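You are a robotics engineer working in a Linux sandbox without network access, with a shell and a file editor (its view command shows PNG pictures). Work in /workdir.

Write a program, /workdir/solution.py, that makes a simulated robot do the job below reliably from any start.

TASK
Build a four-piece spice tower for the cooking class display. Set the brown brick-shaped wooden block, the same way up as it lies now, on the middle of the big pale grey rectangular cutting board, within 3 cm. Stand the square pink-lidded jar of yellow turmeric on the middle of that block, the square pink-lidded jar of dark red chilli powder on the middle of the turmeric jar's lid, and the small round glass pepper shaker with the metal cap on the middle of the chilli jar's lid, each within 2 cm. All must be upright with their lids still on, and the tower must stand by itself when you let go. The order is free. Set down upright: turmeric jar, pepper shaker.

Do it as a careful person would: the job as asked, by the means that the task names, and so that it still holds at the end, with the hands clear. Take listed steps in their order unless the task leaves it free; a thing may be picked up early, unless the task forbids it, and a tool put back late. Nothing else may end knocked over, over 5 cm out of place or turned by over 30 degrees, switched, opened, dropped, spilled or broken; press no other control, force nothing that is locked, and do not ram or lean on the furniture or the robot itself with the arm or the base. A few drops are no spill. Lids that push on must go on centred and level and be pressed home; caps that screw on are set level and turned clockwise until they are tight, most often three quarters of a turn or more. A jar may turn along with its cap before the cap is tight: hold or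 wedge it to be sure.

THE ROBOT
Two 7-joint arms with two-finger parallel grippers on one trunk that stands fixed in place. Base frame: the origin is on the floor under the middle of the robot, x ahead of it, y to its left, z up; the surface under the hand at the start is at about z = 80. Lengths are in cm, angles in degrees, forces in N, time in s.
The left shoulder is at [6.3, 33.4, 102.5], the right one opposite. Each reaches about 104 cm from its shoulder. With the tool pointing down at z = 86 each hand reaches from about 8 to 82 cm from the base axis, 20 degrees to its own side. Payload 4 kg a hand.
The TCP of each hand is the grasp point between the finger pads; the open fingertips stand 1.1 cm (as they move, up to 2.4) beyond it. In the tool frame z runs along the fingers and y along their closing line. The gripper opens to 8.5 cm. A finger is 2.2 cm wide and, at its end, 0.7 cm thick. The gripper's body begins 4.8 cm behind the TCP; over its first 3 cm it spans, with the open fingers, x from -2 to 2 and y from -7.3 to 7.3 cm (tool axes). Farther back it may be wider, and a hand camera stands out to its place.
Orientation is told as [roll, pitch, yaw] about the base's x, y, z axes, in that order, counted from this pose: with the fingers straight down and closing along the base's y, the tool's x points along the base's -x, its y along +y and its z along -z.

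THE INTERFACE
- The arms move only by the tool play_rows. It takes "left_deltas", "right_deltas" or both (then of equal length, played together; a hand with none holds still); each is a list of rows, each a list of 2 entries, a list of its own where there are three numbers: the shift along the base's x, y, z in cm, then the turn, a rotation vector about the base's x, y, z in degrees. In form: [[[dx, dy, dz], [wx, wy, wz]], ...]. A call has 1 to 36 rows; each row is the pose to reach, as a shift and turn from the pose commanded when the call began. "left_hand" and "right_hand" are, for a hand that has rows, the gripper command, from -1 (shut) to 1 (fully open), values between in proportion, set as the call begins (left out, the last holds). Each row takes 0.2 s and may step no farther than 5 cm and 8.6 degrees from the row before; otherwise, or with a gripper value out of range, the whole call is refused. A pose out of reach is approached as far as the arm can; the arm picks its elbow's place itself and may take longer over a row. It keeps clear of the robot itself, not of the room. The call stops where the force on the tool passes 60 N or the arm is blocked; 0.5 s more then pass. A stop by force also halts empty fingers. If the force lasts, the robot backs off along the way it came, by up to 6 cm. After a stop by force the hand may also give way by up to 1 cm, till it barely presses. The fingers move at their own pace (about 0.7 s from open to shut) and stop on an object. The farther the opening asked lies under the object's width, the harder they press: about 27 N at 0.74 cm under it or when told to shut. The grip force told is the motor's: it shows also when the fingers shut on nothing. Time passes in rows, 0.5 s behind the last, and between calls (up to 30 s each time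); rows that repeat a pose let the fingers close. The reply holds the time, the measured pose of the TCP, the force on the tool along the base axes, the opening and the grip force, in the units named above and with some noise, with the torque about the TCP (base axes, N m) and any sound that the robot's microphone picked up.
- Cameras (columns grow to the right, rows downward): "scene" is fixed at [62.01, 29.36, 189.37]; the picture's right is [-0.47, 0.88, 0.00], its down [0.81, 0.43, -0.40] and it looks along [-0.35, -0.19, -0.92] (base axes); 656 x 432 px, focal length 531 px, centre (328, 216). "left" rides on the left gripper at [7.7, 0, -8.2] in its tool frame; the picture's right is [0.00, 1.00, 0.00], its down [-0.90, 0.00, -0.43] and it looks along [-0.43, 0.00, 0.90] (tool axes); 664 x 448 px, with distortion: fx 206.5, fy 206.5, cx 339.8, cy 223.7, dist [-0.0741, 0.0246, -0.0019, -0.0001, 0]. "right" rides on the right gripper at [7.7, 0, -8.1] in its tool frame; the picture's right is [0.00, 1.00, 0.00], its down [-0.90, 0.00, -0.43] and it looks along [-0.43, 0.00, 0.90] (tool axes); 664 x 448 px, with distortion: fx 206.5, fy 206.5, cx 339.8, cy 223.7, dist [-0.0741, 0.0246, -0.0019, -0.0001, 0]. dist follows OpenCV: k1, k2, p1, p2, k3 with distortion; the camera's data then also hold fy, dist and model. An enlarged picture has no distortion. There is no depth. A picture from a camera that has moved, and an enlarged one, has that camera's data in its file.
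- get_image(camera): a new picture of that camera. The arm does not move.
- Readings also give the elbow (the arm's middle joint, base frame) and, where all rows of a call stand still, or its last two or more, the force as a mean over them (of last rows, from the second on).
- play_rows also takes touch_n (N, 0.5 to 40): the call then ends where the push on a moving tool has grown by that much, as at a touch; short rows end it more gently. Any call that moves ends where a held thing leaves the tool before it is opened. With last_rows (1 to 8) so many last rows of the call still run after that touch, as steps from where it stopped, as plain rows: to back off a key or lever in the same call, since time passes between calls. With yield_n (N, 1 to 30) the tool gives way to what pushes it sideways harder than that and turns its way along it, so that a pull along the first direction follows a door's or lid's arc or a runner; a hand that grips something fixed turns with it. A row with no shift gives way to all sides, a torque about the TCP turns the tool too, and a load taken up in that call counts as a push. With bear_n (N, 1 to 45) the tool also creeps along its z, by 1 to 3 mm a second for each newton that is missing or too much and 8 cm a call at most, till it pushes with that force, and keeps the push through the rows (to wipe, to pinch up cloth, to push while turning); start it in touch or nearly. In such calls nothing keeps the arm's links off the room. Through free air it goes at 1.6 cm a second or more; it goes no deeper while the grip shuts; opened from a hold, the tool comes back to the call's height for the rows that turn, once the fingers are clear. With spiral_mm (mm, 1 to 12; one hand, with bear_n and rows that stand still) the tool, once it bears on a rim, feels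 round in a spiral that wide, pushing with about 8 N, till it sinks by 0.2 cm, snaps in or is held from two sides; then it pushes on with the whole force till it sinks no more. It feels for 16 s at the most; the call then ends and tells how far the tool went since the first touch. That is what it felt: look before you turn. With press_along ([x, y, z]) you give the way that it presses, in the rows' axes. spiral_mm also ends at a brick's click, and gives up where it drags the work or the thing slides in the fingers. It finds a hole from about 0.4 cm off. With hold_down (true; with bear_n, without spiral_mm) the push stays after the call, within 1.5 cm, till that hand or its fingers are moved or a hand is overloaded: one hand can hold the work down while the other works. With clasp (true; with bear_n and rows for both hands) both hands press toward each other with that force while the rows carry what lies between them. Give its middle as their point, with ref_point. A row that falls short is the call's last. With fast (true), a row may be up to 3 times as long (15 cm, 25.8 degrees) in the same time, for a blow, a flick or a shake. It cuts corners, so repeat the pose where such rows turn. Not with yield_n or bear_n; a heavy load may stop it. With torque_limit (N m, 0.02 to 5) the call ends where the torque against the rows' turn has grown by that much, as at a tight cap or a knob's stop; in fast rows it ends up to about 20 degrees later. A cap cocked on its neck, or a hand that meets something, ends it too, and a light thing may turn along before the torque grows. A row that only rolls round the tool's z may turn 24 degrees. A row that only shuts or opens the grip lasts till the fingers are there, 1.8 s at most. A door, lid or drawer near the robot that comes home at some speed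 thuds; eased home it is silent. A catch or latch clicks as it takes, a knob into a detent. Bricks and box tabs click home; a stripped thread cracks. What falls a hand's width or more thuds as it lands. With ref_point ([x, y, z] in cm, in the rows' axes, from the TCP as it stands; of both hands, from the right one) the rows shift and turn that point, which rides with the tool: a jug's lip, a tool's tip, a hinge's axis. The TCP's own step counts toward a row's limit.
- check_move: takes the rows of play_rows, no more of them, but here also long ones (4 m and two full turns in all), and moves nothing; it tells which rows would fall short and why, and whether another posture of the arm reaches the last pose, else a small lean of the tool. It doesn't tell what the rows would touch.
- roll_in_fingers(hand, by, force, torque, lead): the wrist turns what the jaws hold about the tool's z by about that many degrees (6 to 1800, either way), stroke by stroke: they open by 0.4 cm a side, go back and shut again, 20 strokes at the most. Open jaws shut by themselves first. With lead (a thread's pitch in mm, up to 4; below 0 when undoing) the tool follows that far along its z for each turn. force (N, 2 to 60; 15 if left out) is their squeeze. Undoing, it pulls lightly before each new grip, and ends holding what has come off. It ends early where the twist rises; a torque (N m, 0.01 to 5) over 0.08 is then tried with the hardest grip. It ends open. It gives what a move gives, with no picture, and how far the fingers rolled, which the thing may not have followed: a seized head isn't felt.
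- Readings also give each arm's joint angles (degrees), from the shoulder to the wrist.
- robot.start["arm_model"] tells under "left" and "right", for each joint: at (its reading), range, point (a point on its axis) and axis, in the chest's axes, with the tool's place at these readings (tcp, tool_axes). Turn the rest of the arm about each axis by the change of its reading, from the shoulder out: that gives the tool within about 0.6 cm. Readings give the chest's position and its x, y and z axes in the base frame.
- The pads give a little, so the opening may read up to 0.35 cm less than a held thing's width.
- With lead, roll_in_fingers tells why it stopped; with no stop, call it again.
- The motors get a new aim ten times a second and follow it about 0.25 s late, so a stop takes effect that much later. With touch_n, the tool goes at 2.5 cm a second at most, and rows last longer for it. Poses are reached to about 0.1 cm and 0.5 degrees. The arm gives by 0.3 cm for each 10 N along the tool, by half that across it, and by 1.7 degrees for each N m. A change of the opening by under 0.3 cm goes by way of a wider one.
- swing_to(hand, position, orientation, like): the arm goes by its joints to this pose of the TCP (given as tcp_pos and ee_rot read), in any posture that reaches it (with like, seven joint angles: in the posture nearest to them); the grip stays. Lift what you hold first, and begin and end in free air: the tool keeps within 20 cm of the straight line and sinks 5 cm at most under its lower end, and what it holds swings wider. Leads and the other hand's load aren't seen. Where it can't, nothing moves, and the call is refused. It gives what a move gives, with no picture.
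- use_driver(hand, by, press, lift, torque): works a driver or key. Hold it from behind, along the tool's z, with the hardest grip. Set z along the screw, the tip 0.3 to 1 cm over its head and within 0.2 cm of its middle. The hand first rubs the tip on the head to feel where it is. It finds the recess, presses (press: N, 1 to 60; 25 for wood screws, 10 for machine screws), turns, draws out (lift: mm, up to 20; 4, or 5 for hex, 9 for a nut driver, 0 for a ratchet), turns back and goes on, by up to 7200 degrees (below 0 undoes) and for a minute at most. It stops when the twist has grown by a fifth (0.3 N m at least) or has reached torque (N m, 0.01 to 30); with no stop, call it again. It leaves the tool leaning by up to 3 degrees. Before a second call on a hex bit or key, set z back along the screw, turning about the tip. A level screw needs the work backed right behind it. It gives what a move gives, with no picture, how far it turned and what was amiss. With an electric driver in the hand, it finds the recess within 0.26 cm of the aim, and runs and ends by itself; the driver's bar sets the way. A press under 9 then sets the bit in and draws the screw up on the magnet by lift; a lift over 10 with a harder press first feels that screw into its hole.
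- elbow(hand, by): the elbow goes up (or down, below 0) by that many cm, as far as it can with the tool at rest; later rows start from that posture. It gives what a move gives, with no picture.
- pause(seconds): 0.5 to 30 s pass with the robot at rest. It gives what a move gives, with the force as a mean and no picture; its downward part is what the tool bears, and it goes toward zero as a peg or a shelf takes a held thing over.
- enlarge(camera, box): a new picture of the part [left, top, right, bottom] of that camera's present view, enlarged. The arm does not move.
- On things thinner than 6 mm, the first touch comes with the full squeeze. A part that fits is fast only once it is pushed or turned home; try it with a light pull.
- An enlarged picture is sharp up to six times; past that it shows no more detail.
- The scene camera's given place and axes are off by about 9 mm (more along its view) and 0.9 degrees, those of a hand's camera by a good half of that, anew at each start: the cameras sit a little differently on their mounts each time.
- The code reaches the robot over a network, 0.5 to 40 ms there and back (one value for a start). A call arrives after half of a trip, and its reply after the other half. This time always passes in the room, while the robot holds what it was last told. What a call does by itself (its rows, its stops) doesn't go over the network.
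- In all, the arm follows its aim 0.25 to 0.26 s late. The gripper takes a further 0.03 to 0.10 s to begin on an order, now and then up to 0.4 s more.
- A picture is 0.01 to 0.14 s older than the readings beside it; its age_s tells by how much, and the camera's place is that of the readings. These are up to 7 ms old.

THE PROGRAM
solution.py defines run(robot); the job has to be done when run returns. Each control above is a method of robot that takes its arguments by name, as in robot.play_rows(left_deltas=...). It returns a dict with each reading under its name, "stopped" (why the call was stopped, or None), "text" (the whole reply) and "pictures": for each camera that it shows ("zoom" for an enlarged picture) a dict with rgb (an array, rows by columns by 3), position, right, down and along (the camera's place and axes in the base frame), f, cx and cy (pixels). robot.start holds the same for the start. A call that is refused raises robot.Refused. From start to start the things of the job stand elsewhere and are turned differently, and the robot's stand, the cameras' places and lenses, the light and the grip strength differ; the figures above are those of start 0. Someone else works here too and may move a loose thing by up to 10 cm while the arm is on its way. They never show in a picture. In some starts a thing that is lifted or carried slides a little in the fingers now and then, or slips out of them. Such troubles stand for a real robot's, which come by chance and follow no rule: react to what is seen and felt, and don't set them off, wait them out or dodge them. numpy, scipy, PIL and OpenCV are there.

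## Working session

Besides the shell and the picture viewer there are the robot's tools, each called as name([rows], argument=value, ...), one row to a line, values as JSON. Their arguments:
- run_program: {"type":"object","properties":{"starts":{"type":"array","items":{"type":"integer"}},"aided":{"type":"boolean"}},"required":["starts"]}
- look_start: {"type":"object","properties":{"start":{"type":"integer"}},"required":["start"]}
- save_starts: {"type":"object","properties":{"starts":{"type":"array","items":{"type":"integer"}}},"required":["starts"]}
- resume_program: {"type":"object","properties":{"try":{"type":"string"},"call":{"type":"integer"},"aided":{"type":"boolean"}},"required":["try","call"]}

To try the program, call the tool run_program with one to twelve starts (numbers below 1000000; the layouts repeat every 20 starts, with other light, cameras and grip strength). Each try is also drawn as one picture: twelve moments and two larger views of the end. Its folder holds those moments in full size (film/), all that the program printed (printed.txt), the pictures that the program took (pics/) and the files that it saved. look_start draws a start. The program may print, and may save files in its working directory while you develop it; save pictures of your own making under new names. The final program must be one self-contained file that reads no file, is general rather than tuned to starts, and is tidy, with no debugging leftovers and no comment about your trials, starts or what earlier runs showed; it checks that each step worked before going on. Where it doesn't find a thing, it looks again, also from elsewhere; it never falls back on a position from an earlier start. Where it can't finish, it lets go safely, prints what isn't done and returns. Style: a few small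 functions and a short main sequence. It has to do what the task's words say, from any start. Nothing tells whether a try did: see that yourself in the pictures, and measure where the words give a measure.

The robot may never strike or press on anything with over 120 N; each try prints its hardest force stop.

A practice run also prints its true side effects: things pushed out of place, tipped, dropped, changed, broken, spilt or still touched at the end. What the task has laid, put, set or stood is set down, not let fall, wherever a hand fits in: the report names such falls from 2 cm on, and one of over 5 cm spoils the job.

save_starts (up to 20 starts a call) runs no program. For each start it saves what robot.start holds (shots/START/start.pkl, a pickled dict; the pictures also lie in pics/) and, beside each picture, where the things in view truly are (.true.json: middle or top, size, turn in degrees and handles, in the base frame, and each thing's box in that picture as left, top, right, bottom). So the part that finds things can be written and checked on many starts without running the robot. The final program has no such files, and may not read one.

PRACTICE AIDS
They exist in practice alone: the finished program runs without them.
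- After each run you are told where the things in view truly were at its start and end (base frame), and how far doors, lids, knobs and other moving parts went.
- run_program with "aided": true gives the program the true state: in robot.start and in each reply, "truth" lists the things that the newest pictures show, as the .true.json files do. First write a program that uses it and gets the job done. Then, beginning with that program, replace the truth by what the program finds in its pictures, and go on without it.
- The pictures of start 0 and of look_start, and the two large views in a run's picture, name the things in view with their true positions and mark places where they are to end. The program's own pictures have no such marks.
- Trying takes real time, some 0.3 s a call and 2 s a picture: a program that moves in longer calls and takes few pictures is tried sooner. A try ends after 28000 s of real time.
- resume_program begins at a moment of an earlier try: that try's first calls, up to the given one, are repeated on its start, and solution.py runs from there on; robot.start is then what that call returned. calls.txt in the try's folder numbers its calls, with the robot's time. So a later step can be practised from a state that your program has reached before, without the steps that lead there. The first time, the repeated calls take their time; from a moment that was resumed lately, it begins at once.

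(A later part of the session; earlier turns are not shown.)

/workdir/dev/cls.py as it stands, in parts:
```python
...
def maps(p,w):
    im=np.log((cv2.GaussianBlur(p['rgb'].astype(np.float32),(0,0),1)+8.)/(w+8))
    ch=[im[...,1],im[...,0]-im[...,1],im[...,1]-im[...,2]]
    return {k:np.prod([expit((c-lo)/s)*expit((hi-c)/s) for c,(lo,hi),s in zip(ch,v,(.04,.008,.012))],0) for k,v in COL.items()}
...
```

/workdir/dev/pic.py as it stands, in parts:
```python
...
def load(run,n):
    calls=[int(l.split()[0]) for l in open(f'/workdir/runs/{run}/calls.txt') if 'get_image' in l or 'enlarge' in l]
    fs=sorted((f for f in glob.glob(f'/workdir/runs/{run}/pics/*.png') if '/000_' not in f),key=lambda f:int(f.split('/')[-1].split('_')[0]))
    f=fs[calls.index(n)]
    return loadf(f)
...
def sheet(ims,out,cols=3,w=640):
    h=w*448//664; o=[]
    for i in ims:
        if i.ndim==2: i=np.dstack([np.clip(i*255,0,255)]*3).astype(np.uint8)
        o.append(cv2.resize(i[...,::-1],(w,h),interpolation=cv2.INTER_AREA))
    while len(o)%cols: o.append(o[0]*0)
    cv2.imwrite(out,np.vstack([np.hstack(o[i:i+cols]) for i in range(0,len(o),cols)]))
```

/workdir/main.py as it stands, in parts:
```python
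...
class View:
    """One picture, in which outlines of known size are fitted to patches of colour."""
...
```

```bash
cd /workdir && cat main.py
```

```text
"""Build a tower of wooden block, turmeric jar, chilli jar and pepper shaker on the cutting board.

Lengths are in cm, angles in degrees. The pose of a thing is (x, y, z of its top, yaw);
the pose of a hand is (x, y, z of its TCP, yaw), with the fingers down.
"""
from collections import namedtuple

import cv2
import numpy as np
from numpy.linalg import norm
from scipy.ndimage import map_coordinates
from scipy.spatial.transform import Rotation
from scipy.special import expit

# A rounded rectangle; depth is how far down its sides have the colour of its top.
Shape = namedtuple("Shape", "length width corner depth colour", defaults=(0.0, None))
# face: what is seen from above; body: the footprint; grip: TCP depth under the top;
# symmetry: turn between equal grasps; slack: how far off the middle it may stand.
Thing = namedtuple("Thing", "name face body height grip symmetry slack filling", defaults=(None,) * 4)

SLAB, BRICK = Shape(38.0, 26.0, 2.0, 0.0, "grey"), Shape(12.0, 7.0, 0.2, 0.0, "wood")
LID, JAR = Shape(6.62, 6.62, 3.31, 1.7, "pink"), Shape(7.3, 7.3, 1.0)
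BOARD = Thing("cutting board", SLAB, SLAB, 1.1)
BLOCK = Thing("wooden block", BRICK, BRICK, 8.0, 2.7, 180, 1.8)
TURMERIC = Thing("turmeric jar", LID, JAR, 8.6, 3.5, 90, 1.2, "yellow")
CHILLI = Thing("chilli jar", LID, JAR, 7.4, 3.5, 90, 1.2, "red")
SHAKER = Thing("pepper shaker", Shape(4.1, 4.1, 2.05, 0.0, "brass"), Shape(4.8, 4.8, 2.4), 5.5, 2.6, 15, 1.2)
TOWER = [BOARD, BLOCK, TURMERIC, CHILLI, SHAKER]
BELOW = dict(zip(TOWER[1:], TOWER))

COUNTER = 80.0
LEVEL = dict(zip(TOWER, COUNTER + np.cumsum([thing.height for thing in TOWER])))
CLEAR = 2.0  # a carried thing passes this far above what is under it
CAMERA_OUT, CAMERA_UP = 7.7, 8.2
ACROSS = np.array([-90, 90])
# Outermost points of the open hand: along its yaw, along its closing line, above the TCP.
HAND = np.array([(x, y * side, z) for side in (-1, 1) for x, y, z in (
    (1.1, 5.0, -2.0), (-1.1, 5.0, -2.0), (1.4, 6.3, 1.5), (-1.4, 6.3, 1.5), (2.0, 7.3, 3.5), (-2.0, 7.3, 3.5),
    (2.0, 2.0, 4.5), (-2.0, 2.0, 4.5), (4.5, 2.0, 7.5), (-6.0, 2.5, 5.8), (-10.2, 2.5, 5.8))])
# Ranges of log green, log red/green and log green/blue, measured against the counter.
COLOURS = {
    "pink": ((-1.7, 0.5), (0.13, 0.75), (-0.25, 0.08)),
    "wood": ((-0.55, 0.2), (0.15, 0.36), (0.28, 0.95)),
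    "yellow": ((-1.5, 0.3), (0.13, 0.5), (0.85, 3.0)),
    "red": ((-2.7, -0.75), (0.22, 1.8), (-0.3, 0.3)),
    "brass": ((-1.5, 0.3), (-0.05, 0.1), (0.09, 0.7)),
}


class Setback(Exception):
    """A step did not work: look again and go on from what is found."""


# ---------------------------------------------------------------- geometry

def turned(points, yaw):
    """Plan points (..., 2) turned by yaw."""
    c, s = np.cos(np.radians(yaw)), np.sin(np.radians(yaw))
    x, y = np.moveaxis(np.asarray(points, float), -1, 0)
    return np.stack([c * x - s * y, s * x + c * y], -1)


def wrapped(angle):
    return (angle + 180) % 360 - 180


def excess(value, limit):
    return np.maximum(value - limit, 0)


def grid(*axes):
    return np.stack(np.meshgrid(*axes), -1).reshape(-1, len(axes)).astype(float)


def apart(first, second):
    return norm(first[..., :2] - second[..., :2], axis=-1)


def outline(shape, count=48):
    """Evenly spaced points round a shape, and their outward normals."""
    angles = np.concatenate([np.linspace(0, 90, 12) + 90 * k for k in range(4)] + [[0]])
    signs = np.repeat([[1, 1], [-1, 1], [-1, -1], [1, -1], [1, 1]], 12, 0)[:49]
    normals = turned([1, 0], angles)
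    ring = np.c_[signs * (np.array(shape[:2]) / 2 - shape.corner) + normals * shape.corner, normals]
    way = np.r_[0, np.cumsum(norm(np.diff(ring[:, :2], axis=0), axis=1))]
    even = np.array([np.interp((np.arange(count) + 0.5) / count * way[-1], way, column) for column in ring.T]).T
    return even[:, :2], even[:, 2:]


def distance(points, shape, pose):
    """Plan distance from points to a shape, negative inside it."""
    out = abs(turned(points[..., :2] - pose[:2], -pose[3])) - np.array(shape[:2]) / 2 + shape.corner
    return norm(np.maximum(out, 0), axis=-1) + np.minimum(out.max(-1), 0) - shape.corner


# ------------------------------------------------------------------ vision

def counter_colour(rgb):
    pixels = rgb.reshape(-1, 3).astype(float)
    low, high = pixels.min(1), pixels.max(1)
    return np.median(pixels[(low > 70) & (high < 245) & (low > 0.6 * high)], 0)


class View:
    """One picture, in which outlines of known size are fitted to patches of colour."""

    def __init__(self, picture, white, shift):
        self.picture, self.eye = picture, picture["position"] + shift
        smooth = cv2.GaussianBlur(picture["rgb"], (0, 0), 0.7)
        red, green, blue = np.log((smooth + 8.0) / (white + 8.0)).astype(np.float32).transpose(2, 0, 1)
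        tones = (green, red - green, green - blue)
        self.maps = {name: np.prod([expit((tone - low) / soft) * expit((high - tone) / soft)
                                    for tone, (low, high), soft in zip(tones, ranges, (0.06, 0.015, 0.025))], 0)
                     for name, ranges in COLOURS.items()}
        self.maps["grey"] = expit((blue - red + 0.3 * green - 0.08) / 0.03)

    def sample(self, colour, points):
        """How much of a colour shows at points in the base frame (NaN out of view)."""
        p = self.picture
        x, y, z = np.moveaxis((points - self.eye) @ np.array([p["right"], p["down"], p["along"]]).T, -1, 0)
        x, y = x / np.maximum(z, 0.1), y / np.maximum(z, 0.1)
        k1, k2, p1, p2, k3 = p.get("dist", np.zeros(5))
        r2 = x * x + y * y
        gain = 1 + r2 * (k1 + r2 * (k2 + r2 * k3)) + 2 * (p1 * y + p2 * x)
        pixels = (y * gain + p1 * r2) * p.get("fy", p["f"]) + p["cy"], (x * gain + p2 * r2) * p["f"] + p["cx"]
        return map_coordinates(self.maps[colour], pixels, order=1, cval=np.nan)

    def match(self, shape, poses, band):
        """For each pose, the colour just inside the outline less that just outside: 1 at best."""
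        points, normals = (turned(part, poses[:, 3:]) for part in outline(shape))
        points = points + poses[:, None, :2]
        z = poses[:, 2:3] - shape.depth * (((self.eye[:2] - points) * normals).sum(-1) > 0)
        inner, outer = (self.sample(shape.colour, np.dstack([points + side * normals, z])) for side in (-band, band))
        return np.nan_to_num(inner - outer).mean(1)

    def fit(self, shape, poses, step, free_height=False):
        """Refine the best of some poses; gives the pose and its score."""
        turn = 0 if shape.corner * 2 == shape.width else 115 / shape.length
        nudges = np.unique(grid(*[(-1, 0, 1)] * 4) * (1, 1, 2 * free_height, turn), axis=0)
        while step > 0.04:
            for _ in range(4):
                best = poses[sum(self.match(shape, poses, max(step, 0.15) * k) for k in (0.5, 1)).argmax()]
                poses = best + nudges * step / 2
            step /= 2
        return best, self.match(shape, best[None], 0.04 * shape.width + 0.15)[0]

    def sightings(self, thing, places):
        """The likeliest (pose, score) pairs of a thing whose top may be at any of the places."""
        shape, found = thing.face, []
        step = spacing(thing)
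        inside = places[:, None] + 0.35 * shape.width * np.array([(1, 0, 0), (-1, 0, 0), (0, 1, 0), (0, -1, 0)])
        places = places[np.nan_to_num(self.sample(shape.colour, inside)).mean(1) > 0.3]
        yaws = [0] if shape.corner * 2 == shape.width else np.arange(0, 180, 130 * step / shape.length)
        poses = np.c_[np.repeat(places, len(yaws), 0), np.tile(yaws, len(places))]
        scores = np.concatenate([self.match(shape, part, step) for part in np.array_split(poses, len(poses) // 4000 + 1)])
        while len(found) < 4 and scores.max(initial=0) > 0.22:
            seed = poses[scores.argmax()]
            found.append(self.fit(shape, seed[None], step))
            scores[(apart(poses, seed) < 0.7 * shape.width) & (abs(poses[:, 2] - seed[2]) < 2)] = 0
        if thing.filling:
            found = [(self.jar_pose(pose, thing.filling), score) for pose, score in found
                     if self.filling(pose) == thing.filling]
        return found

    def ring(self, colour, lid, depth):
        """The colour round a jar's shoulder, in steps of 4 degrees."""
        points = lid[:2] + turned([4.0, 0], np.arange(0, 360, 4))
        return np.nan_to_num(self.sample(colour, np.c_[points, np.full(90, lid[2] - depth)]))

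    def filling(self, lid):
        yellow, red = (np.mean([self.ring(colour, lid, depth) for depth in (2.6, 4, 5.5)]) for colour in ("yellow", "red"))
        return "yellow" if yellow > 0.5 * red else "red"

    def jar_pose(self, lid, colour):
        """Adds the yaw that the four corners beside the round lid show."""
        return np.r_[lid[:3], -np.degrees(np.angle(np.fft.fft(self.ring(colour, lid, 2.6))[4])) / 4 - 45]


def spacing(thing):
    """The grid on which a thing is searched for."""
    return np.clip(thing.face.width / 7, 0.7, 2.0)


# -------------------------------------------------------------------- arms

class Arm:
    def __init__(self, robot, side):
        self.robot, self.side, self.sign = robot, side, 1 if side == "left" else -1
        self.shoulder = np.array([6.3, 33.4 * self.sign])
        self.white, self.mount_error, self.load = None, None, None
        self.pose = np.zeros(4)
        self.note(robot.start)

    def note(self, reply):
        position, angles = (np.array(reply[f"{self.side}_{key}"]) for key in ("tcp_pos", "ee_rot"))
        self.pose = np.r_[position, self.pose[3] + wrapped(angles[2] - self.pose[3])]
        self.lean = np.r_[turned(angles[:2], angles[2]), 0]
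        self.width = reply[f"{self.side}_width"]

    def move(self, goal, pace=4.0, **options):
        """Goes straight to a pose; False if a touch, a lost load or the reach ended it early."""
        while True:
            way, start = goal - self.pose, self.pose
            count = int(max(norm(way[:3]) / pace, (abs(way[3]) + norm(self.lean)) / 8)) + 1
            shares = np.arange(1, min(count, 20) + 1) / count
            turns = (Rotation.from_rotvec(np.outer(shares, [0, 0, way[3]]), True)
                     * Rotation.from_rotvec(np.outer(shares / shares[-1], -self.lean), True)).as_rotvec(True)
            rows = np.stack([np.outer(shares, way[:3]), turns], 1).tolist()
            reply = self.robot.play_rows(**{f"{self.side}_deltas": rows}, **options)
            self.note(reply)
            miss = start + way * shares[-1] - self.pose
            if reply["stopped"] or norm(miss[:3]) > 0.8 or abs(miss[3]) > 4:
                return False
            if count <= 20:
                return True

    def go(self, goal, **options):
        if not self.move(goal, **options):
            raise Setback(f"the {self.side} hand was held up or lost its load")

    def at_height(self, z):
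        return np.r_[self.pose[:2], z, self.pose[3]]

    def grip(self, opening):
        self.move(self.pose, **{f"{self.side}_hand": opening})

    def unfold(self):
        """Into an upright posture, from which the wrist can turn far either way."""
        self.move(self.at_height(max(self.pose[2], 116)))
        self.pose[3] = 90 * self.sign
        self.note(self.robot.swing_to(hand=self.side, position=[48, 33 * self.sign, 117],
                                      orientation=[0, 0, 90 * self.sign], like=[0, 15, 0, 67, 0, 98, 90]))

    def middle_yaw(self, poses):
        """The yaw at which the camera points away from the shoulder and the wrist is in mid range."""
        out = poses[..., :2] - self.shoulder
        return np.degrees(np.arctan2(out[..., 1], out[..., 0])) + 180 * self.sign

    def easiest(self, poses, cost=0.0):
        """Of some hand poses, the one with the least cost and strain, its yaw within the wrist's range."""
        reach, middle = apart(poses, self.shoulder), self.middle_yaw(poses)
        twist = wrapped(poses[:, 3] - middle)
        poses = np.c_[poses[:, :3], middle + twist]
        strain = (3 * excess(np.hypot(reach, poses[:, 2] - 72.5), 66) + 0.3 * excess(31, reach)
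                  + excess(abs(twist), 115) + (abs(twist) + abs(poses[:, 3] - self.pose[3])) / 90)
        return poses[(strain + cost).argmin()]

    def view(self):
        picture = self.robot.get_image(camera=self.side)["pictures"][self.side]
        if self.white is None:
            self.white = counter_colour(picture["rgb"])
        error = np.zeros(3) if self.mount_error is None else self.mount_error
        return View(picture, self.white, -np.r_[turned(error[:2], self.pose[3]), error[2]])


# ------------------------------------------------- where things are, and room

class Layout(dict):
    """The last known pose of each thing."""

    def places(self, thing, points):
        """Where a thing's top may be over these plan points: standing free, or in the tower."""
        if thing is BOARD or BOARD not in self:
            return np.c_[points, np.full(len(points), COUNTER + thing.height)]
        on_board = distance(points, SLAB, self[BOARD]) < 0
        free = np.c_[points, COUNTER + thing.height + BOARD.height * on_board]
        stacked = np.c_[points[on_board], np.full(on_board.sum(), LEVEL[thing])]
        return free if thing is BLOCK else np.r_[free, stacked]

    def is_stacked(self, thing):
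        return thing in self and abs(self[thing][2] - LEVEL[thing]) < 0.5

    def to_do(self):
        """The things from the lowest one on that is not in its place."""
        for level, thing in enumerate(TOWER):
            if not self.is_stacked(thing) or level and apart(self[thing], self[BELOW[thing]]) > thing.slack:
                return TOWER[level:]
        return []

    def gaps(self, hands, parts, thing):
        """For each other thing, how far these parts of the hand pass from it at each hand pose."""
        points = hands[..., None, :2] + turned(parts[:, :2], hands[..., None, 3])
        z = hands[..., None, 2] + parts[:, 2]
        return {other: np.where(z < pose[2] + 0.7, distance(points, other.body, pose), 99).min(-1)
                for other, pose in self.items() if other is not thing}

    def room(self, hands, parts, thing):
        return np.min(list(self.gaps(hands, parts, thing).values()), 0)

    def grasps(self, thing):
        yaws = self[thing][3] + np.arange(0, 360, thing.symmetry)
        return np.c_[np.tile(self[thing][:3] - (0, 0, thing.grip), (len(yaws), 1)), yaws]

    def blocker(self, thing):
        """The thing that has to go first, because it stands on this one or leaves no room for the fingers."""
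        loose = [other for other in self.to_do() if other in self and other is not thing]
        for other in reversed(loose):
            if apart(self[other], self[thing]) < 5 and self[other][2] > self[thing][2] + 3:
                return other
        grasps = self.grasps(thing)
        gaps = self.gaps(grasps, HAND, thing)
        best = self.room(grasps, HAND, thing).argmax()
        return min((other for other in loose if gaps[other][best] < 1.0), key=lambda o: gaps[o][best], default=None)

    def ceiling(self, start, end):
        """The TCP height at which an empty hand clears everything near its way."""
        way = np.linspace(start, end, 20)
        return max([COUNTER + TURMERIC.height] + [pose[2] for pose in self.values() if apart(way, pose).min() < 17]) + 4

    def free_spot(self, thing, arms):
        """A clear place on the counter, off the board, that both arms reach."""
        spots = grid(np.arange(36, 57), np.arange(-30, 31))
        cost = 0.1 * apart(spots, np.array([45, 0])) + sum(excess(apart(spots, arm.shoulder), 58) * 2 for arm in arms)
        for other, pose in self.items():
            if other is not thing:
                cost += 2 * excess(8 if other is BOARD else 12, distance(spots, other.body, pose))
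        return spots[cost.argmin()]

    def route(self, arm, end, lift):
        """Three level hand poses that carry the load to the end, low and round other things if there is room."""
        thing, start = arm.load, arm.pose
        hang = thing.height - thing.grip
        low = LEVEL[BOARD] + CLEAR + hang + lift
        parts = np.r_[HAND, np.c_[outline(thing.body, 16)[0], np.full(16, -hang - lift)]]
        xs = np.arange(min(start[0], end[0], 34), max(start[0], end[0], 56) + 1, 3)
        ys = np.arange(min(start[1], end[1]) - 12, max(start[1], end[1]) + 12, 3)
        vias = grid(xs, ys, [low], np.linspace(start[3], end[3], 3))
        vias = vias[apart(vias, arm.shoulder) < max(62, apart(start, arm.shoulder))]
        high = [np.r_[(start[:2] + end[:2]) / 2, z, (start[3] + end[3]) / 2] for z in (low + 8, max(start[2] + CLEAR, low))]
        routes = np.stack(np.broadcast_arrays(start, np.r_[vias, high], end), 1)
        routes[..., 2] = routes[:, 1:2, 2]
        cost = 5 * (routes[:, 0, 2] - low)
        for first, last in ((routes[:, 0], routes[:, 1]), (routes[:, 1], routes[:, 2])):
            room = self.room(np.linspace(first, last, 16), parts, thing)
            length = apart(first, last) + abs(last[:, 3] - first[:, 3]) / 20
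            cost += length * (1 + (excess(3, room) ** 2).mean(0) / 4) + 200 * excess(0.4, room.min(0))
        return routes[cost.argmin()]


# ----------------------------------------------------------------- the job

class Job:
    def __init__(self, robot):
        self.robot, self.layout, self.bad_grasps = robot, Layout(), []
        self.arms = [Arm(robot, "left"), Arm(robot, "right")]

    def nearest_arm(self, thing):
        return min(self.arms, key=lambda arm: apart(self.layout[thing], arm.shoulder))

    def travel(self, arm, goal):
        """Takes an empty hand up, over everything and down to a pose; True if it got there."""
        z = self.layout.ceiling(arm.pose, goal)
        legs = (arm.at_height(max(z, arm.pose[2])), np.r_[goal[:2], max(z, goal[2]), goal[3]], goal)
        return all(norm(pose - arm.pose) < 0.7 or arm.move(pose) for pose in legs)

    def park(self, arm):
        self.travel(arm, np.array([42, 48 * arm.sign, 122, 180 * arm.sign]))

    def view_from(self, arm, eye, yaws=np.arange(0, 360, 15)):
        """A picture with the hand's camera at this point."""
        z = max(eye[2] - CAMERA_UP, self.layout.ceiling(eye, eye))
        self.travel(arm, arm.easiest(np.c_[eye[:2] + turned([CAMERA_OUT, 0], yaws), np.full(len(yaws), z), yaws]))
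        return arm.view()

    def survey(self):
        """Finds all things afresh, from more and more viewpoints while one is missing."""
        views = []
        if BOARD in self.layout:
            builder = self.nearest_arm(BOARD)
            views.append(self.view_from(builder, np.r_[self.layout[BOARD][:2], 125], self.layout[BOARD][3] + ACROSS))
        for turn, (x, y) in enumerate(((49, 24), (59, 24), (45, 45), (63, 38), (42, 18))):
            views += [self.view_from(arm, np.array([x, y * arm.sign, 125]), np.array([180])) for arm in self.arms]
            if turn and self.recognise(views):
                return

    def recognise(self, views):
        """Updates the layout from these views; True if every thing is accounted for."""
        found, old = Layout(), self.layout
        for thing in TOWER:
            places = found.places(thing, grid(*(np.arange(*ends, spacing(thing)) for ends in ((15, 80), (-60, 65)))))
            seen = [sighting for view in views for sighting in view.sightings(thing, places)]
            votes = [score + sum(s * s for p, s in seen if norm(p[:3] - pose[:3]) < 2.5) for pose, score in seen]
            if max(votes, default=0) > 0.8:
                pose = seen[np.argmax(votes)][0]
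                found[thing] = old[thing] if thing in old and norm(old[thing][:3] - pose[:3]) < 1.2 else pose
        for thing in (SHAKER, CHILLI, TURMERIC):
            if found.is_stacked(thing):
                hidden = BELOW[thing]
                stayed = old.is_stacked(hidden) and apart(old[hidden], found[thing]) < 4
                found[hidden] = old[hidden] if stayed else np.r_[found[thing][:2], LEVEL[hidden], found[thing][3]]
        self.layout = found
        return len(found) == len(TOWER)

    def find(self, view, thing):
        """The pose of a thing in a view, within 12 cm of where it was."""
        steps = np.arange(-12, 12.1, spacing(thing))
        seen = view.sightings(thing, self.layout.places(thing, self.layout[thing][:2] + grid(steps, steps)))
        pose, score = max(seen, key=lambda sighting: sighting[1], default=(None, 0))
        if score < (0.25 if thing is BOARD else 0.45):
            raise Setback(f"the {thing.name} is not where it was")
        return pose

    def look(self, arm, thing, **options):
        """Measures a thing from straight above, following it if it has been moved."""
        for _ in range(3):
            eye = self.layout[thing][:3] + (0, 0, max(21, 1.15 * thing.face.length))
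            view = self.view_from(arm, eye, **options)
            self.layout[thing] = self.find(view, thing)
            if apart(self.layout[thing], eye) < (4 if thing is BOARD else 1.8):
                return view
        raise Setback(f"the {thing.name} keeps moving")

    def calibrate(self, arm, thing):
        """Finds how the camera sits on the hand from two looks a quarter turn apart."""
        middle = arm.middle_yaw(self.layout[thing])
        self.look(arm, thing, yaws=np.array([middle + 45]))
        first, yaw = self.layout[thing], arm.pose[3]
        view = self.look(arm, thing, yaws=np.array([middle - 45]))
        second = self.layout[thing]
        swing = turned(np.eye(2), yaw) - turned(np.eye(2), arm.pose[3])
        error = np.r_[np.linalg.solve(swing.T, (first - second)[:2]),
                      view.fit(thing.face, second[None], 0.5, True)[0][2] - second[2]]
        if abs(error).max() > 2.5:
            raise Setback(f"the {thing.name} moved between two looks")
        arm.mount_error = error
        self.layout[thing] = second - np.r_[turned(error[:2], arm.pose[3]), 0, 0]

    def choose_grasp(self, arm, thing):
        """The grasp with room round the hand that does not swing it out over the back of the counter."""
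        grasps = self.layout.grasps(thing)
        outermost = grasps[:, 0] + turned(HAND[:, :2], grasps[:, 3:])[..., 0].max(1)
        cost = 10 * excess(2, self.layout.room(grasps, HAND, thing)) + 2 * excess(outermost, 65)
        for bad in self.bad_grasps:
            cost += 8 * ((apart(grasps, bad) < 2) & (abs(wrapped(grasps[:, 3] - bad[3])) < 40))
        return arm.easiest(grasps, cost)

    def pick(self, arm, thing):
        self.park(self.arms[arm is self.arms[0]])
        if arm.mount_error is None:
            self.calibrate(arm, thing)
        else:
            self.look(arm, thing)
        grasp = self.choose_grasp(arm, thing)
        if not self.travel(arm, grasp + (0, 0, thing.grip + 4, 0)):
            self.bad_grasps.append(grasp)
            raise Setback(f"the {arm.side} hand did not get over the {thing.name}")
        if apart(self.find(arm.view(), thing), grasp) > 1.5:
            raise Setback(f"the {thing.name} has been moved")
        if not arm.move(grasp, pace=0.6, touch_n=5) and arm.pose[2] > grasp[2] + 0.7:
            self.bad_grasps.append(grasp)
            raise Setback(f"the fingers met something on the way down to the {thing.name}")
        arm.grip(-1)
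        if not -0.9 < arm.width - thing.body.width < 0.4:
            arm.grip(1)
            raise Setback(f"the fingers did not close squarely on the {thing.name}")
        arm.load = thing

    def carry(self, arm, end, slid=False):
        """Lifts the load and carries it, ready to stop at any touch; higher if it is known to hang lower."""
        lifted, *legs = self.layout.route(arm, end, 2.5 * slid)
        arm.go(lifted, pace=1)
        if not slid:
            self.check_hold(arm, arm.view(), 1.5)
        for pose in legs:
            if norm(pose - arm.pose) > 0.7:
                arm.go(pose, touch_n=2)

    def check_hold(self, arm, view, limit):
        """How far the middle of the load's top has slid from where it was gripped."""
        thing = arm.load
        slides = grid(np.arange(-4, 4.1, 0.5), np.arange(-4, 0.6, 0.5))
        nominal = arm.pose + (0, 0, thing.grip, 0)
        poses = nominal + np.c_[turned(slides * (1, 0), nominal[3]), slides[:, 1], np.zeros(len(slides))]
        pose, score = view.fit(thing.face, poses, 0.4, True)
        along = turned([1, 0], nominal[3])
        slide = np.r_[along * (along @ (pose - nominal)[:2]), pose[2] - nominal[2], 0]
        if thing is not BLOCK and (score < 0.25 or norm(slide) > limit):
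            raise Setback(f"the {thing.name} has slid in the fingers")
        return slide

    def set_down(self, arm, floor):
        """Lowers the load until it stands, lets go and rises clear."""
        thing = arm.load
        if arm.move(arm.at_height(floor + thing.height - thing.grip - 1.5), pace=0.35, touch_n=3):
            raise Setback(f"there was nothing under the {thing.name}")
        arm.grip(1)
        arm.load = None
        self.layout[thing] = arm.at_height(floor + thing.height)
        arm.go(arm.at_height(max(arm.pose[2], floor + thing.height) + 5), pace=1.5)

    def put_aside(self, arm, slid=False):
        spot = self.layout.free_spot(arm.load, self.arms)
        yaws = arm.pose[3] + np.arange(0, 360, 15)
        self.carry(arm, arm.easiest(np.c_[np.tile(np.r_[spot, COUNTER], (len(yaws), 1)), yaws]), slid)
        self.set_down(arm, COUNTER)

    def stack(self, arm):
        """Brings the load beside the tower, checks hold and tower, then lifts it over and sets it on."""
        thing, below = arm.load, BELOW[arm.load]
        base = self.layout[below]
        yaws = base[3] + np.arange(0, 360, 90)
        over = np.r_[base[:2], base[2] + CLEAR + thing.height - thing.grip]
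        if thing is BLOCK:
            self.carry(arm, arm.easiest(np.c_[np.tile(over, (4, 1)), yaws]))
        else:
            gates = np.array([np.r_[over[:2] + turned([0, side], yaw), over[2], yaw] for yaw in yaws for side in (-14, 14)])
            gate = arm.easiest(gates, apart(gates, arm.pose) / 5)
            self.carry(arm, gate)
            slide = self.check_hold(arm, arm.view(), 1.6)
            arm.go(gate - (0, 0, min(slide[2], 0), 0))
            view = arm.view()
            slide = self.check_hold(arm, view, 2.6)
            if norm((self.find(view, below) - base)[:3]) > 2:
                raise Setback(f"the {below.name} has been moved")
            arm.go(np.r_[over, gate[3]] - slide, pace=2.5)
        self.set_down(arm, base[2])

    def advance(self, thing):
        """One step toward having this thing in the tower: clear its way, hand it across or stack it."""
        if thing not in self.layout or BOARD not in self.layout:
            raise Setback(f"the {thing.name} is nowhere to be seen")
        builder, blocker = self.nearest_arm(BOARD), self.layout.blocker(thing)
        if blocker or apart(self.layout[thing], builder.shoulder) > 61:
            arm = self.nearest_arm(blocker or thing)
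            self.pick(arm, blocker or thing)
            self.put_aside(arm)
        else:
            self.pick(builder, thing)
            self.stack(builder)
            self.look(builder, thing)
            if thing in (BLOCK, SHAKER):
                self.look(builder, BOARD, yaws=self.layout[BOARD][3] + ACROSS)

    def let_go(self, arm):
        """Leaves the hand empty, open and clear; what it holds is set down, at a free spot if possible."""
        if arm.load and arm.width > 2:
            try:
                if distance(arm.pose, SLAB, self.layout[BOARD]) > 0.7 * arm.load.body.length:
                    self.set_down(arm, COUNTER)
                else:
                    self.put_aside(arm, slid=True)
            except (Setback, self.robot.Refused):
                if arm.load and arm.width > 2:
                    arm.move(arm.at_height(COUNTER + 1.5), pace=0.35, touch_n=3)
                    arm.grip(1)
        arm.load = None
        arm.move(arm.at_height(max(arm.pose[2], self.layout.ceiling(arm.pose, arm.pose))), pace=1.5)
        arm.grip(1)


def run(robot):
    job = Job(robot)
    for arm in job.arms:
        arm.unfold()
    setbacks, stale = 0, True
    for _ in range(30):
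        try:
            if stale:
                job.survey()
                stale = False
            if not job.layout.to_do():
                break
            job.advance(job.layout.to_do()[0])
        except (Setback, robot.Refused) as reason:
            print(f"Setback: {reason}.")
            for arm in job.arms:
                job.let_go(arm)
            setbacks, stale = setbacks + 1, True
            if setbacks > 10:
                break
    for arm in job.arms:
        job.park(arm)
    missing = job.layout.to_do()
    print("Not in the tower: " + ", ".join(thing.name for thing in missing) if missing else "The tower stands.")
```

```bash
cd /workdir && cat dev/hook.py dev/sum.py dev/pic.py dev/build.sh; ls runs | tail -30
```

```text
# ======================= development wrapper =======================
import functools, traceback, time as _time
np.set_printoptions(suppress=True, precision=2, linewidth=220)
_log = None; _st = {'clock': 0, 'truth': {}}
def P(*a): print(f"{_st['clock']:6.1f}", *a, file=_log, flush=True)
_NAMES = {'cutting board': 'plastic board', 'wooden block': 'wooden display block', 'turmeric jar': 'turmeric jar lid', 'chilli jar': 'chilli powder jar lid', 'pepper shaker': 'shaker lid'}
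def _true(thing):
    t = _st['truth'].get(_NAMES[thing.name])
    if thing is BOARD and 'board' in _st['truth']: t = _st['truth']['board']; return np.r_[t['top'], t['yaw']]
    return None if t is None else np.r_[t['centre'][:2], t['foot_top_z'][1], t['yaw']]
def _err(thing, pose):
    t = _true(thing)
    if t is None: return ''
    e = pose - t; s = thing.symmetry or 180; e[3] = (e[3] + s / 2) % s - s / 2
    return f"ERR {e} tilt {_st['truth'].get(_NAMES[thing.name], {}).get('tilt')}"
class _Robot:
    def __init__(s, r): s._r = r; s.start = r.start; s.Refused = r.Refused; s.n = 0
    def __getattr__(s, name):
        def call(**k):
            s.n += 1
            r = getattr(s._r, name)(**k)
            if 'clock' in r: _st['clock'] = r['clock']
            if name == 'get_image':
                _st['truth'] = {t['name']: t for t in r.get('truth', [])}; P('   pic', s.n, k)
            elif 'clock' in r:
                side = k.get('hand') or ('left' if 'left_deltas' in k else 'right')
                P('   ', s.n, side[0], np.array(r[side + '_tcp_pos']), np.array(r[side + '_ee_rot']), 'F', np.array(r[side + '_wrist_force']), 'w', r[side + '_width'],
                  'q', np.round(r[side + '_joint angles']).astype(int), {a: b for a, b in k.items() if 'deltas' not in a and name == 'play_rows'}, (r['stopped'] or '')[:50], r.get('heard', ''))
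            return r
        return call
def _short(a): return a.name if isinstance(a, Thing) else a.side if isinstance(a, Arm) else '' if isinstance(a, View) else a
def _wrap(cls, name, after=None):
    f = getattr(cls, name, None)
    if f is None: return
    def g(self, *a, **k):
        if not after: P(name.upper(), *[_short(x) for x in a])
        try: r = f(self, *a, **k)
        except Setback as e:
            if not getattr(e, 'told', 0): P('SETBACK', name, e); e.told = 1
            raise
        if after: after(self, r, *a)
        return r
    setattr(cls, name, g)
for _n in ('survey', 'pick', 'put_aside', 'stack', 'let_go', 'set_down', 'advance', 'look', 'stand_up'): _wrap(Job, _n)
_wrap(Job, 'find', lambda s, r, v, t: P('  find', t.name, r, round(float(v.match(t.face, r[None], 0.04 * t.face.width + 0.15)[0]), 2), _err(t, r)))
_wrap(Job, 'recognise', lambda s, r, v: [P('  seen', t.name, p, _err(t, p)) for t, p in s.layout.items()])
_wrap(Job, 'calibrate', lambda s, r, a, t: P('  mount', a.side, a.mount_error, _err(t, s.layout[t])))
_wrap(Job, 'check_hold', lambda s, r, a, v, l: P('  hold', a.load.name, r, round(float(v.match(a.load.face, (a.pose + r + (0, 0, a.load.grip, 0))[None], 0.04 * a.load.face.width + 0.15)[0]), 2), _err(a.load, a.pose + r + (0, 0, a.load.grip, 0))))
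_wrap(Layout, 'route', lambda s, r, *a: P('  route', *r))
_rec = []
def _note(kind):
    def after(self, r, *a):
        view = [x for x in a if isinstance(x, View)][0]
        arm = [x for x in self.arms if x.side == view.side][0]
        thing = arm.load if kind == 'hold' else a[1]
        _rec.append(dict(kind=kind, n=view.n, name=thing.name, true=_true(thing), pose=arm.pose.copy(), white=arm.white, shift=view.eye - view.picture['position'], truth=_st['truth'], got=r, width=arm.width, load=arm.load and arm.load.name))
    return after
def _record(name, kind):
    f = getattr(Job, name)
    def g(self, *a, **k):
        r = None
        try: r = f(self, *a, **k); return r
        finally: _note(kind)(self, r, *a)
    setattr(Job, name, g)
_record('find', 'find'); _record('check_hold', 'hold')
_view = Arm.view
def _v(self):
    v = _view(self); v.n = self.robot.n; v.side = self.side; return v
Arm.view = _v
_run = run
def run(robot):
    global _log
    _log = open('log.txt', 'w'); t0 = _time.process_time()
    try: _run(_Robot(robot))
    except Exception: P(traceback.format_exc()); print(traceback.format_exc()[-600:])
    import pickle; pickle.dump(_rec, open('rec.pkl', 'wb'))
    P('END cpu', round(_time.process_time() - t0, 1))
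import sys,glob,re
for f in sorted(glob.glob(f'/workdir/runs/{sys.argv[1]}*/log.txt')):
    L=open(f).read().splitlines(); print('==',f.split('/')[-2],L[-1])
    for i,l in enumerate(L):
        if 'SETBACK' in l or 'Traceback' in l:
            for k in L[max(0,i-int(sys.argv[2]) if len(sys.argv)>2 else i-1):i+1]: print(re.sub(r' q \[.*?\]','',re.sub(r' +',' ',k))[:170])
import json,cv2,numpy as np,glob,sys
sys.path.insert(0,'/workdir')
def load(run,n):
    calls=[int(l.split()[0]) for l in open(f'/workdir/runs/{run}/calls.txt') if 'get_image' in l or 'enlarge' in l]
    fs=sorted((f for f in glob.glob(f'/workdir/runs/{run}/pics/*.png') if '/000_' not in f),key=lambda f:int(f.split('/')[-1].split('_')[0]))
    f=fs[calls.index(n)]
    return loadf(f)
def loadf(f):
    p={k:(np.array(v) if isinstance(v,list) else v) for k,v in json.load(open(f[:-4]+'.json')).items()}
    p['rgb']=np.ascontiguousarray(cv2.imread(f)[...,::-1]); return p
def sheet(ims,out,cols=3,w=640):
    h=w*448//664; o=[]
    for i in ims:
        if i.ndim==2: i=np.dstack([np.clip(i*255,0,255)]*3).astype(np.uint8)
        o.append(cv2.resize(i[...,::-1],(w,h),interpolation=cv2.INTER_AREA))
    while len(o)%cols: o.append(o[0]*0)
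    cv2.imwrite(out,np.vstack([np.hstack(o[i:i+cols]) for i in range(0,len(o),cols)]))
cd /workdir && cat main.py dev/hook.py > solution.py && python -c "import solution" && wc -l main.py
005_start15
005_start24
005_start46
005_start9
006_start101
006_start103
006_start105
006_start108
006_start111
006_start115
006_start116
006_start117
007_start200
007_start206
008_start201
008_start203
008_start204
008_start205
008_start206
008_start208
008_start209
008_start215
009_start202
009_start203
009_start205
009_start207
009_start210
009_start211
009_start212
009_start215
```

```bash
cd /workdir && grep -v "^ *[0-9.]* *[0-9]* [lr] \[" runs/009_start210/log.txt | head -70 | cut -c1-190
```

```text
   9.1 SURVEY
  12.1    pic 6 {'camera': 'left'}
  15.2    pic 8 {'camera': 'right'}
  16.7    pic 10 {'camera': 'left'}
  18.1    pic 12 {'camera': 'right'}
  18.1   seen cutting board [44.84 33.97 81.1  11.76] ERR [ 0.64  0.47  0.   -0.24] tilt 0
  18.1   seen wooden block [51.75  6.22 88.   89.71] ERR [ 0.45  0.32  0.   -0.29] tilt 0
  18.1   seen turmeric jar [ 40.03 -16.7   88.6  -88.94] ERR [0.03 0.3  0.   1.06] tilt 0
  18.1   seen chilli jar [ 65.24  -1.45  87.4  -78.35] ERR [ 0.24  0.05  0.   -8.35] tilt 0
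  18.1   seen pepper shaker [ 54.97 -20.76  85.5    0.  ] ERR [-0.03  0.24  0.    0.  ] tilt 0
  18.1 ADVANCE wooden block
  18.1 PICK left wooden block
  26.2 LOOK left wooden block
  28.1    pic 15 {'camera': 'left'}
  28.1 SETBACK find the wooden block is not where it was
  28.1 LET_GO left
  30.0 LET_GO right
  32.2 SURVEY
  35.2    pic 21 {'camera': 'left'}
  37.9    pic 23 {'camera': 'left'}
  40.2    pic 25 {'camera': 'right'}
  41.5    pic 27 {'camera': 'left'}
  42.8    pic 29 {'camera': 'right'}
  42.8   seen cutting board [44.84 33.97 81.1  11.76] ERR [ 0.64  0.47  0.   -0.24] tilt 0
  42.8   seen wooden block [51.75  6.22 88.   89.71] ERR [ 0.45  0.32  0.   -0.29] tilt 0
  42.8   seen turmeric jar [ 40.03 -16.7   88.6  -88.94] ERR [0.03 0.3  0.   1.06] tilt 0
  42.8   seen chilli jar [ 65.24  -1.45  87.4  -78.35] ERR [ 0.24  0.05  0.   -8.35] tilt 0
  42.8   seen pepper shaker [ 54.97 -20.76  85.5    0.  ] ERR [-0.03  0.24  0.    0.  ] tilt 0
  42.8 ADVANCE wooden block
  42.8 PICK left wooden block
  50.9 LOOK left wooden block
  52.9    pic 32 {'camera': 'left'}
  52.9   find wooden block [51.38  6.22 88.   90.26] 0.49 ERR [0.08 0.32 0.   0.26] tilt 0
  52.9 LOOK left wooden block
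  56.1    pic 34 {'camera': 'left'}
  56.1 SETBACK find the wooden block is not where it was
  56.1 LET_GO left
  57.8 LET_GO right
  60.1 SURVEY
  62.5    pic 40 {'camera': 'left'}
  65.3    pic 42 {'camera': 'left'}
  67.7    pic 44 {'camera': 'right'}
  69.8    pic 46 {'camera': 'left'}
  71.1    pic 48 {'camera': 'right'}
  71.1   seen cutting board [44.84 33.97 81.1  11.76] ERR [ 0.64  0.47  0.   -0.24] tilt 0
  71.1   seen wooden block [51.38  6.22 88.   90.26] ERR [0.08 0.32 0.   0.26] tilt 0
  71.1   seen turmeric jar [ 40.03 -16.7   88.6  -88.94] ERR [0.03 0.3  0.   1.06] tilt 0
  71.1   seen chilli jar [ 65.24  -1.45  87.4  -78.35] ERR [ 0.24  0.05  0.   -8.35] tilt 0
  71.1   seen pepper shaker [ 54.97 -20.76  85.5    0.  ] ERR [-0.03  0.24  0.    0.  ] tilt 0
  71.1 ADVANCE wooden block
  71.1 PICK left wooden block
  79.0 LOOK left wooden block
  81.0    pic 51 {'camera': 'left'}
  81.0 SETBACK find the wooden block is not where it was
  81.0 LET_GO left
  83.4 LET_GO right
  85.6 SURVEY
  89.4    pic 57 {'camera': 'left'}
  92.9    pic 59 {'camera': 'left'}
  95.2    pic 61 {'camera': 'right'}
  96.5    pic 63 {'camera': 'left'}
  97.9    pic 65 {'camera': 'right'}
  97.9   seen cutting board [44.84 33.97 81.1  11.76] ERR [ 0.64  0.47  0.   -0.24] tilt 0
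  97.9   seen wooden block [51.38  6.22 88.   90.26] ERR [0.08 0.32 0.   0.26] tilt 0
  97.9   seen turmeric jar [ 40.03 -16.7   88.6  -88.94] ERR [0.03 0.3  0.   1.06] tilt 0
  97.9   seen chilli jar [ 65.24  -1.45  87.4  -78.35] ERR [ 0.24  0.05  0.   -8.35] tilt 0
  97.9   seen pepper shaker [ 54.97 -20.76  85.5    0.  ] ERR [-0.03  0.24  0.    0.  ] tilt 0
  97.9 ADVANCE wooden block
  97.9 PICK left wooden block
 106.7 LOOK left wooden block
```

```bash
cd /workdir && grep -E "ADVANCE|SETBACK|PICK|PUT_ASIDE|STACK|find cutting|seen cutting|mount" runs/009_start203/log.txt | cut -c1-190 | head -120
```

```text
  28.0   seen cutting board [39.69 21.72 81.1   3.82] ERR [ 0.79 -0.08  0.   -1.18] tilt 0
  28.0 ADVANCE wooden block
  28.0 PICK left wooden block
  46.0   mount left [-0.43  0.47 -0.94] ERR [-0.22  0.11  0.   -0.34] tilt 0
  52.7 STACK left
  77.6   find cutting board [42.25 21.59 81.1   4.38] 0.44 ERR [ 3.35 -0.21  0.   -0.62] tilt 0
  77.6 ADVANCE wooden block
  77.6 PICK left wooden block
  85.9 STACK left
  98.1   find cutting board [38.81 21.34 81.1   4.19] 0.57 ERR [-0.09 -0.46  0.   -0.81] tilt 0
  98.1 ADVANCE wooden block
  98.1 PICK left wooden block
 107.1 STACK left
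 118.1   find cutting board [42.28 21.56 81.1   4.48] 0.47 ERR [ 3.38 -0.24  0.   -0.52] tilt 0
 118.1 ADVANCE wooden block
 118.1 PICK left wooden block
 127.1 STACK left
 131.5 SETBACK stack the left hand was held up or lost its load
 131.5 PUT_ASIDE left
 163.7   seen cutting board [39.25 21.94 81.1   4.29] ERR [ 0.35  0.14  0.   -0.71] tilt 0
 163.7 ADVANCE wooden block
 163.7 PICK left wooden block
 182.8 STACK left
 202.7   find cutting board [42.31 21.62 81.1   4.48] 0.46 ERR [ 3.41 -0.18  0.   -0.52] tilt 0
 202.7 ADVANCE wooden block
 202.7 PICK left wooden block
 211.1 STACK left
 224.7   find cutting board [38.75 21.31 81.1   4.19] 0.56 ERR [-0.15 -0.49  0.   -0.81] tilt 0
 224.7 ADVANCE wooden block
 224.7 PICK left wooden block
 233.8 STACK left
 244.7   find cutting board [42.28 21.59 81.1   4.29] 0.47 ERR [ 3.38 -0.21  0.   -0.71] tilt 0
 244.7 ADVANCE wooden block
 244.7 PICK left wooden block
 252.7 STACK left
 265.9   find cutting board [38.75 21.31 81.1   4.1 ] 0.56 ERR [-0.15 -0.49  0.   -0.9 ] tilt 0
 265.9 ADVANCE wooden block
 265.9 PICK left wooden block
 274.9 STACK left
 286.5   find cutting board [42.28 21.59 81.1   4.48] 0.47 ERR [ 3.38 -0.21  0.   -0.52] tilt 0
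 286.5 ADVANCE wooden block
 286.5 PICK left wooden block
 294.7 STACK left
 306.6   find cutting board [38.94 21.5  81.1   4.1 ] 0.47 ERR [ 0.04 -0.3   0.   -0.9 ] tilt 0
 306.6 ADVANCE wooden block
 306.6 PICK left wooden block
 315.9 STACK left
 328.0   find cutting board [42.38 21.59 81.1   4.48] 0.48 ERR [ 3.48 -0.21  0.   -0.52] tilt 0
 328.0 ADVANCE wooden block
 328.0 PICK left wooden block
 336.2 STACK left
 338.8 SETBACK stack the left hand was held up or lost its load
 338.8 PUT_ASIDE left
 347.4 SETBACK put_aside the left hand was held up or lost its load
 363.5   seen cutting board [38.72 21.28 81.1   4.19] ERR [-0.18 -0.52  0.   -0.81] tilt 0
 363.5 ADVANCE wooden block
 363.5 PICK left wooden block
 379.7 SETBACK pick the fingers did not close squarely on the wooden block
 395.0   seen cutting board [38.72 21.28 81.1   4.19] ERR [-0.18 -0.52  0.   -0.81] tilt 0
 395.0 ADVANCE wooden block
 395.0 PICK left wooden block
 413.6 SETBACK pick the fingers did not close squarely on the wooden block
 429.0   seen cutting board [38.72 21.28 81.1   4.19] ERR [-0.18 -0.52  0.   -0.81] tilt 0
 429.0 ADVANCE wooden block
 429.0 PICK left wooden block
 445.6 STACK left
 462.9   find cutting board [42.38 21.62 81.1   4.48] 0.46 ERR [ 3.48 -0.18  0.   -0.52] tilt 0
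 462.9 ADVANCE wooden block
 462.9 PICK left wooden block
 470.9 STACK left
 483.6   find cutting board [38.81 21.38 81.1   4.19] 0.56 ERR [-0.09 -0.43  0.   -0.81] tilt 0
 483.6 ADVANCE wooden block
 483.6 PICK left wooden block
 492.4 STACK left
 503.3   find cutting board [42.34 21.72 81.1   4.29] 0.46 ERR [ 3.44 -0.08  0.   -0.71] tilt 0
 503.3 ADVANCE wooden block
 503.3 PICK left wooden block
 511.3 STACK left
 522.9   find cutting board [38.84 21.38 81.1   4.29] 0.57 ERR [-0.06 -0.43  0.   -0.71] tilt 0
 522.9 ADVANCE wooden block
 522.9 PICK left wooden block
 531.7 STACK left
 534.1 SETBACK stack the left hand was held up or lost its load
 534.1 PUT_ASIDE left
 565.9   seen cutting board [38.84 21.38 81.1   4.29] ERR [-0.06 -0.43  0.   -0.71] tilt 0
 565.9 ADVANCE wooden block
 565.9 PICK left wooden block
 583.4 STACK left
 587.9 SETBACK stack the left hand was held up or lost its load
 587.9 PUT_ASIDE left
 611.3   seen cutting board [38.84 21.38 81.1   4.29] ERR [-0.06 -0.62  0.   -0.71] tilt 0
 611.3 ADVANCE wooden block
 611.3 PICK left wooden block
 628.4 STACK left
 648.7   find cutting board [42.41 21.81 81.1   4.48] 0.49 ERR [ 3.51 -0.19  0.   -0.52] tilt 0
 648.7 ADVANCE wooden block
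 648.7 PICK left wooden block
 656.7 STACK left
 669.6   find cutting board [38.75 21.59 81.1   4.1 ] 0.6 ERR [-0.15 -0.41  0.   -0.9 ] tilt 0
 669.6 ADVANCE wooden block
 669.6 PICK left wooden block
 678.7 STACK left
 690.1   find cutting board [42.16 21.78 81.1   4.19] 0.47 ERR [ 3.26 -0.22  0.   -0.81] tilt 0
 690.1 ADVANCE wooden block
 690.1 PICK left wooden block
 698.2 STACK left
 711.0   find cutting board [38.66 21.75 81.1   4.1 ] 0.57 ERR [-0.24 -0.25  0.   -0.9 ] tilt 0
 711.0 ADVANCE wooden block
 711.0 PICK left wooden block
 719.2 STACK left
 730.5   find cutting board [38.72 21.5  81.1   4.26] 0.55 ERR [-0.18 -0.5   0.   -0.74] tilt 0
 730.5 ADVANCE turmeric jar
 730.5 PICK right turmeric jar
 739.7   mount right [ 0.88 -0.43 -1.44] ERR [ 0.15  0.19  0.   -0.52] tilt 0
 746.6 PUT_ASIDE right
 765.2 ADVANCE turmeric jar
 765.2 PICK left turmeric jar
 779.1 STACK left
 796.4 ADVANCE chilli jar
 796.4 PICK right chilli jar
```

```bash
cd /workdir && cat > /tmp/a.py <<'E'
import sys; sys.path.insert(0,'/workdir/dev'); sys.path.insert(0,'/workdir')
from pic import *; from main import *; import pickle
ims=[]
R=pickle.load(open('runs/009_start210/rec.pkl','rb'))
for r in R[:3]:
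    p=load('009_start210',r['n']); v=View(p,r['white'],r['shift']); ims+=[p['rgb'],v.maps['wood']]
    print(r['n'],r['white'])
R=[r for r in pickle.load(open('runs/009_start203/rec.pkl','rb')) if r['name']=='cutting board']
for r in R[:2]:
    p=load('009_start203',r['n']); v=View(p,r['white'],r['shift']); ims+=[p['rgb'],v.maps['grey']]
    print(r['n'],r['white'],r['got'],r['true'])
sheet(ims,'/tmp/s.png',cols=2,w=560)
E
python /tmp/a.py
```

```text
15 [212. 186. 156.]
32 [212. 186. 156.]
34 [212. 186. 156.]
33 [197. 170. 148.] [42.25       21.59375    81.1         4.38322368] [  38.9   21.8   81.1 -175. ]
50 [197. 170. 148.] [38.8125     21.34375    81.1         4.19407895] [  38.9   21.8   81.1 -175. ]
```

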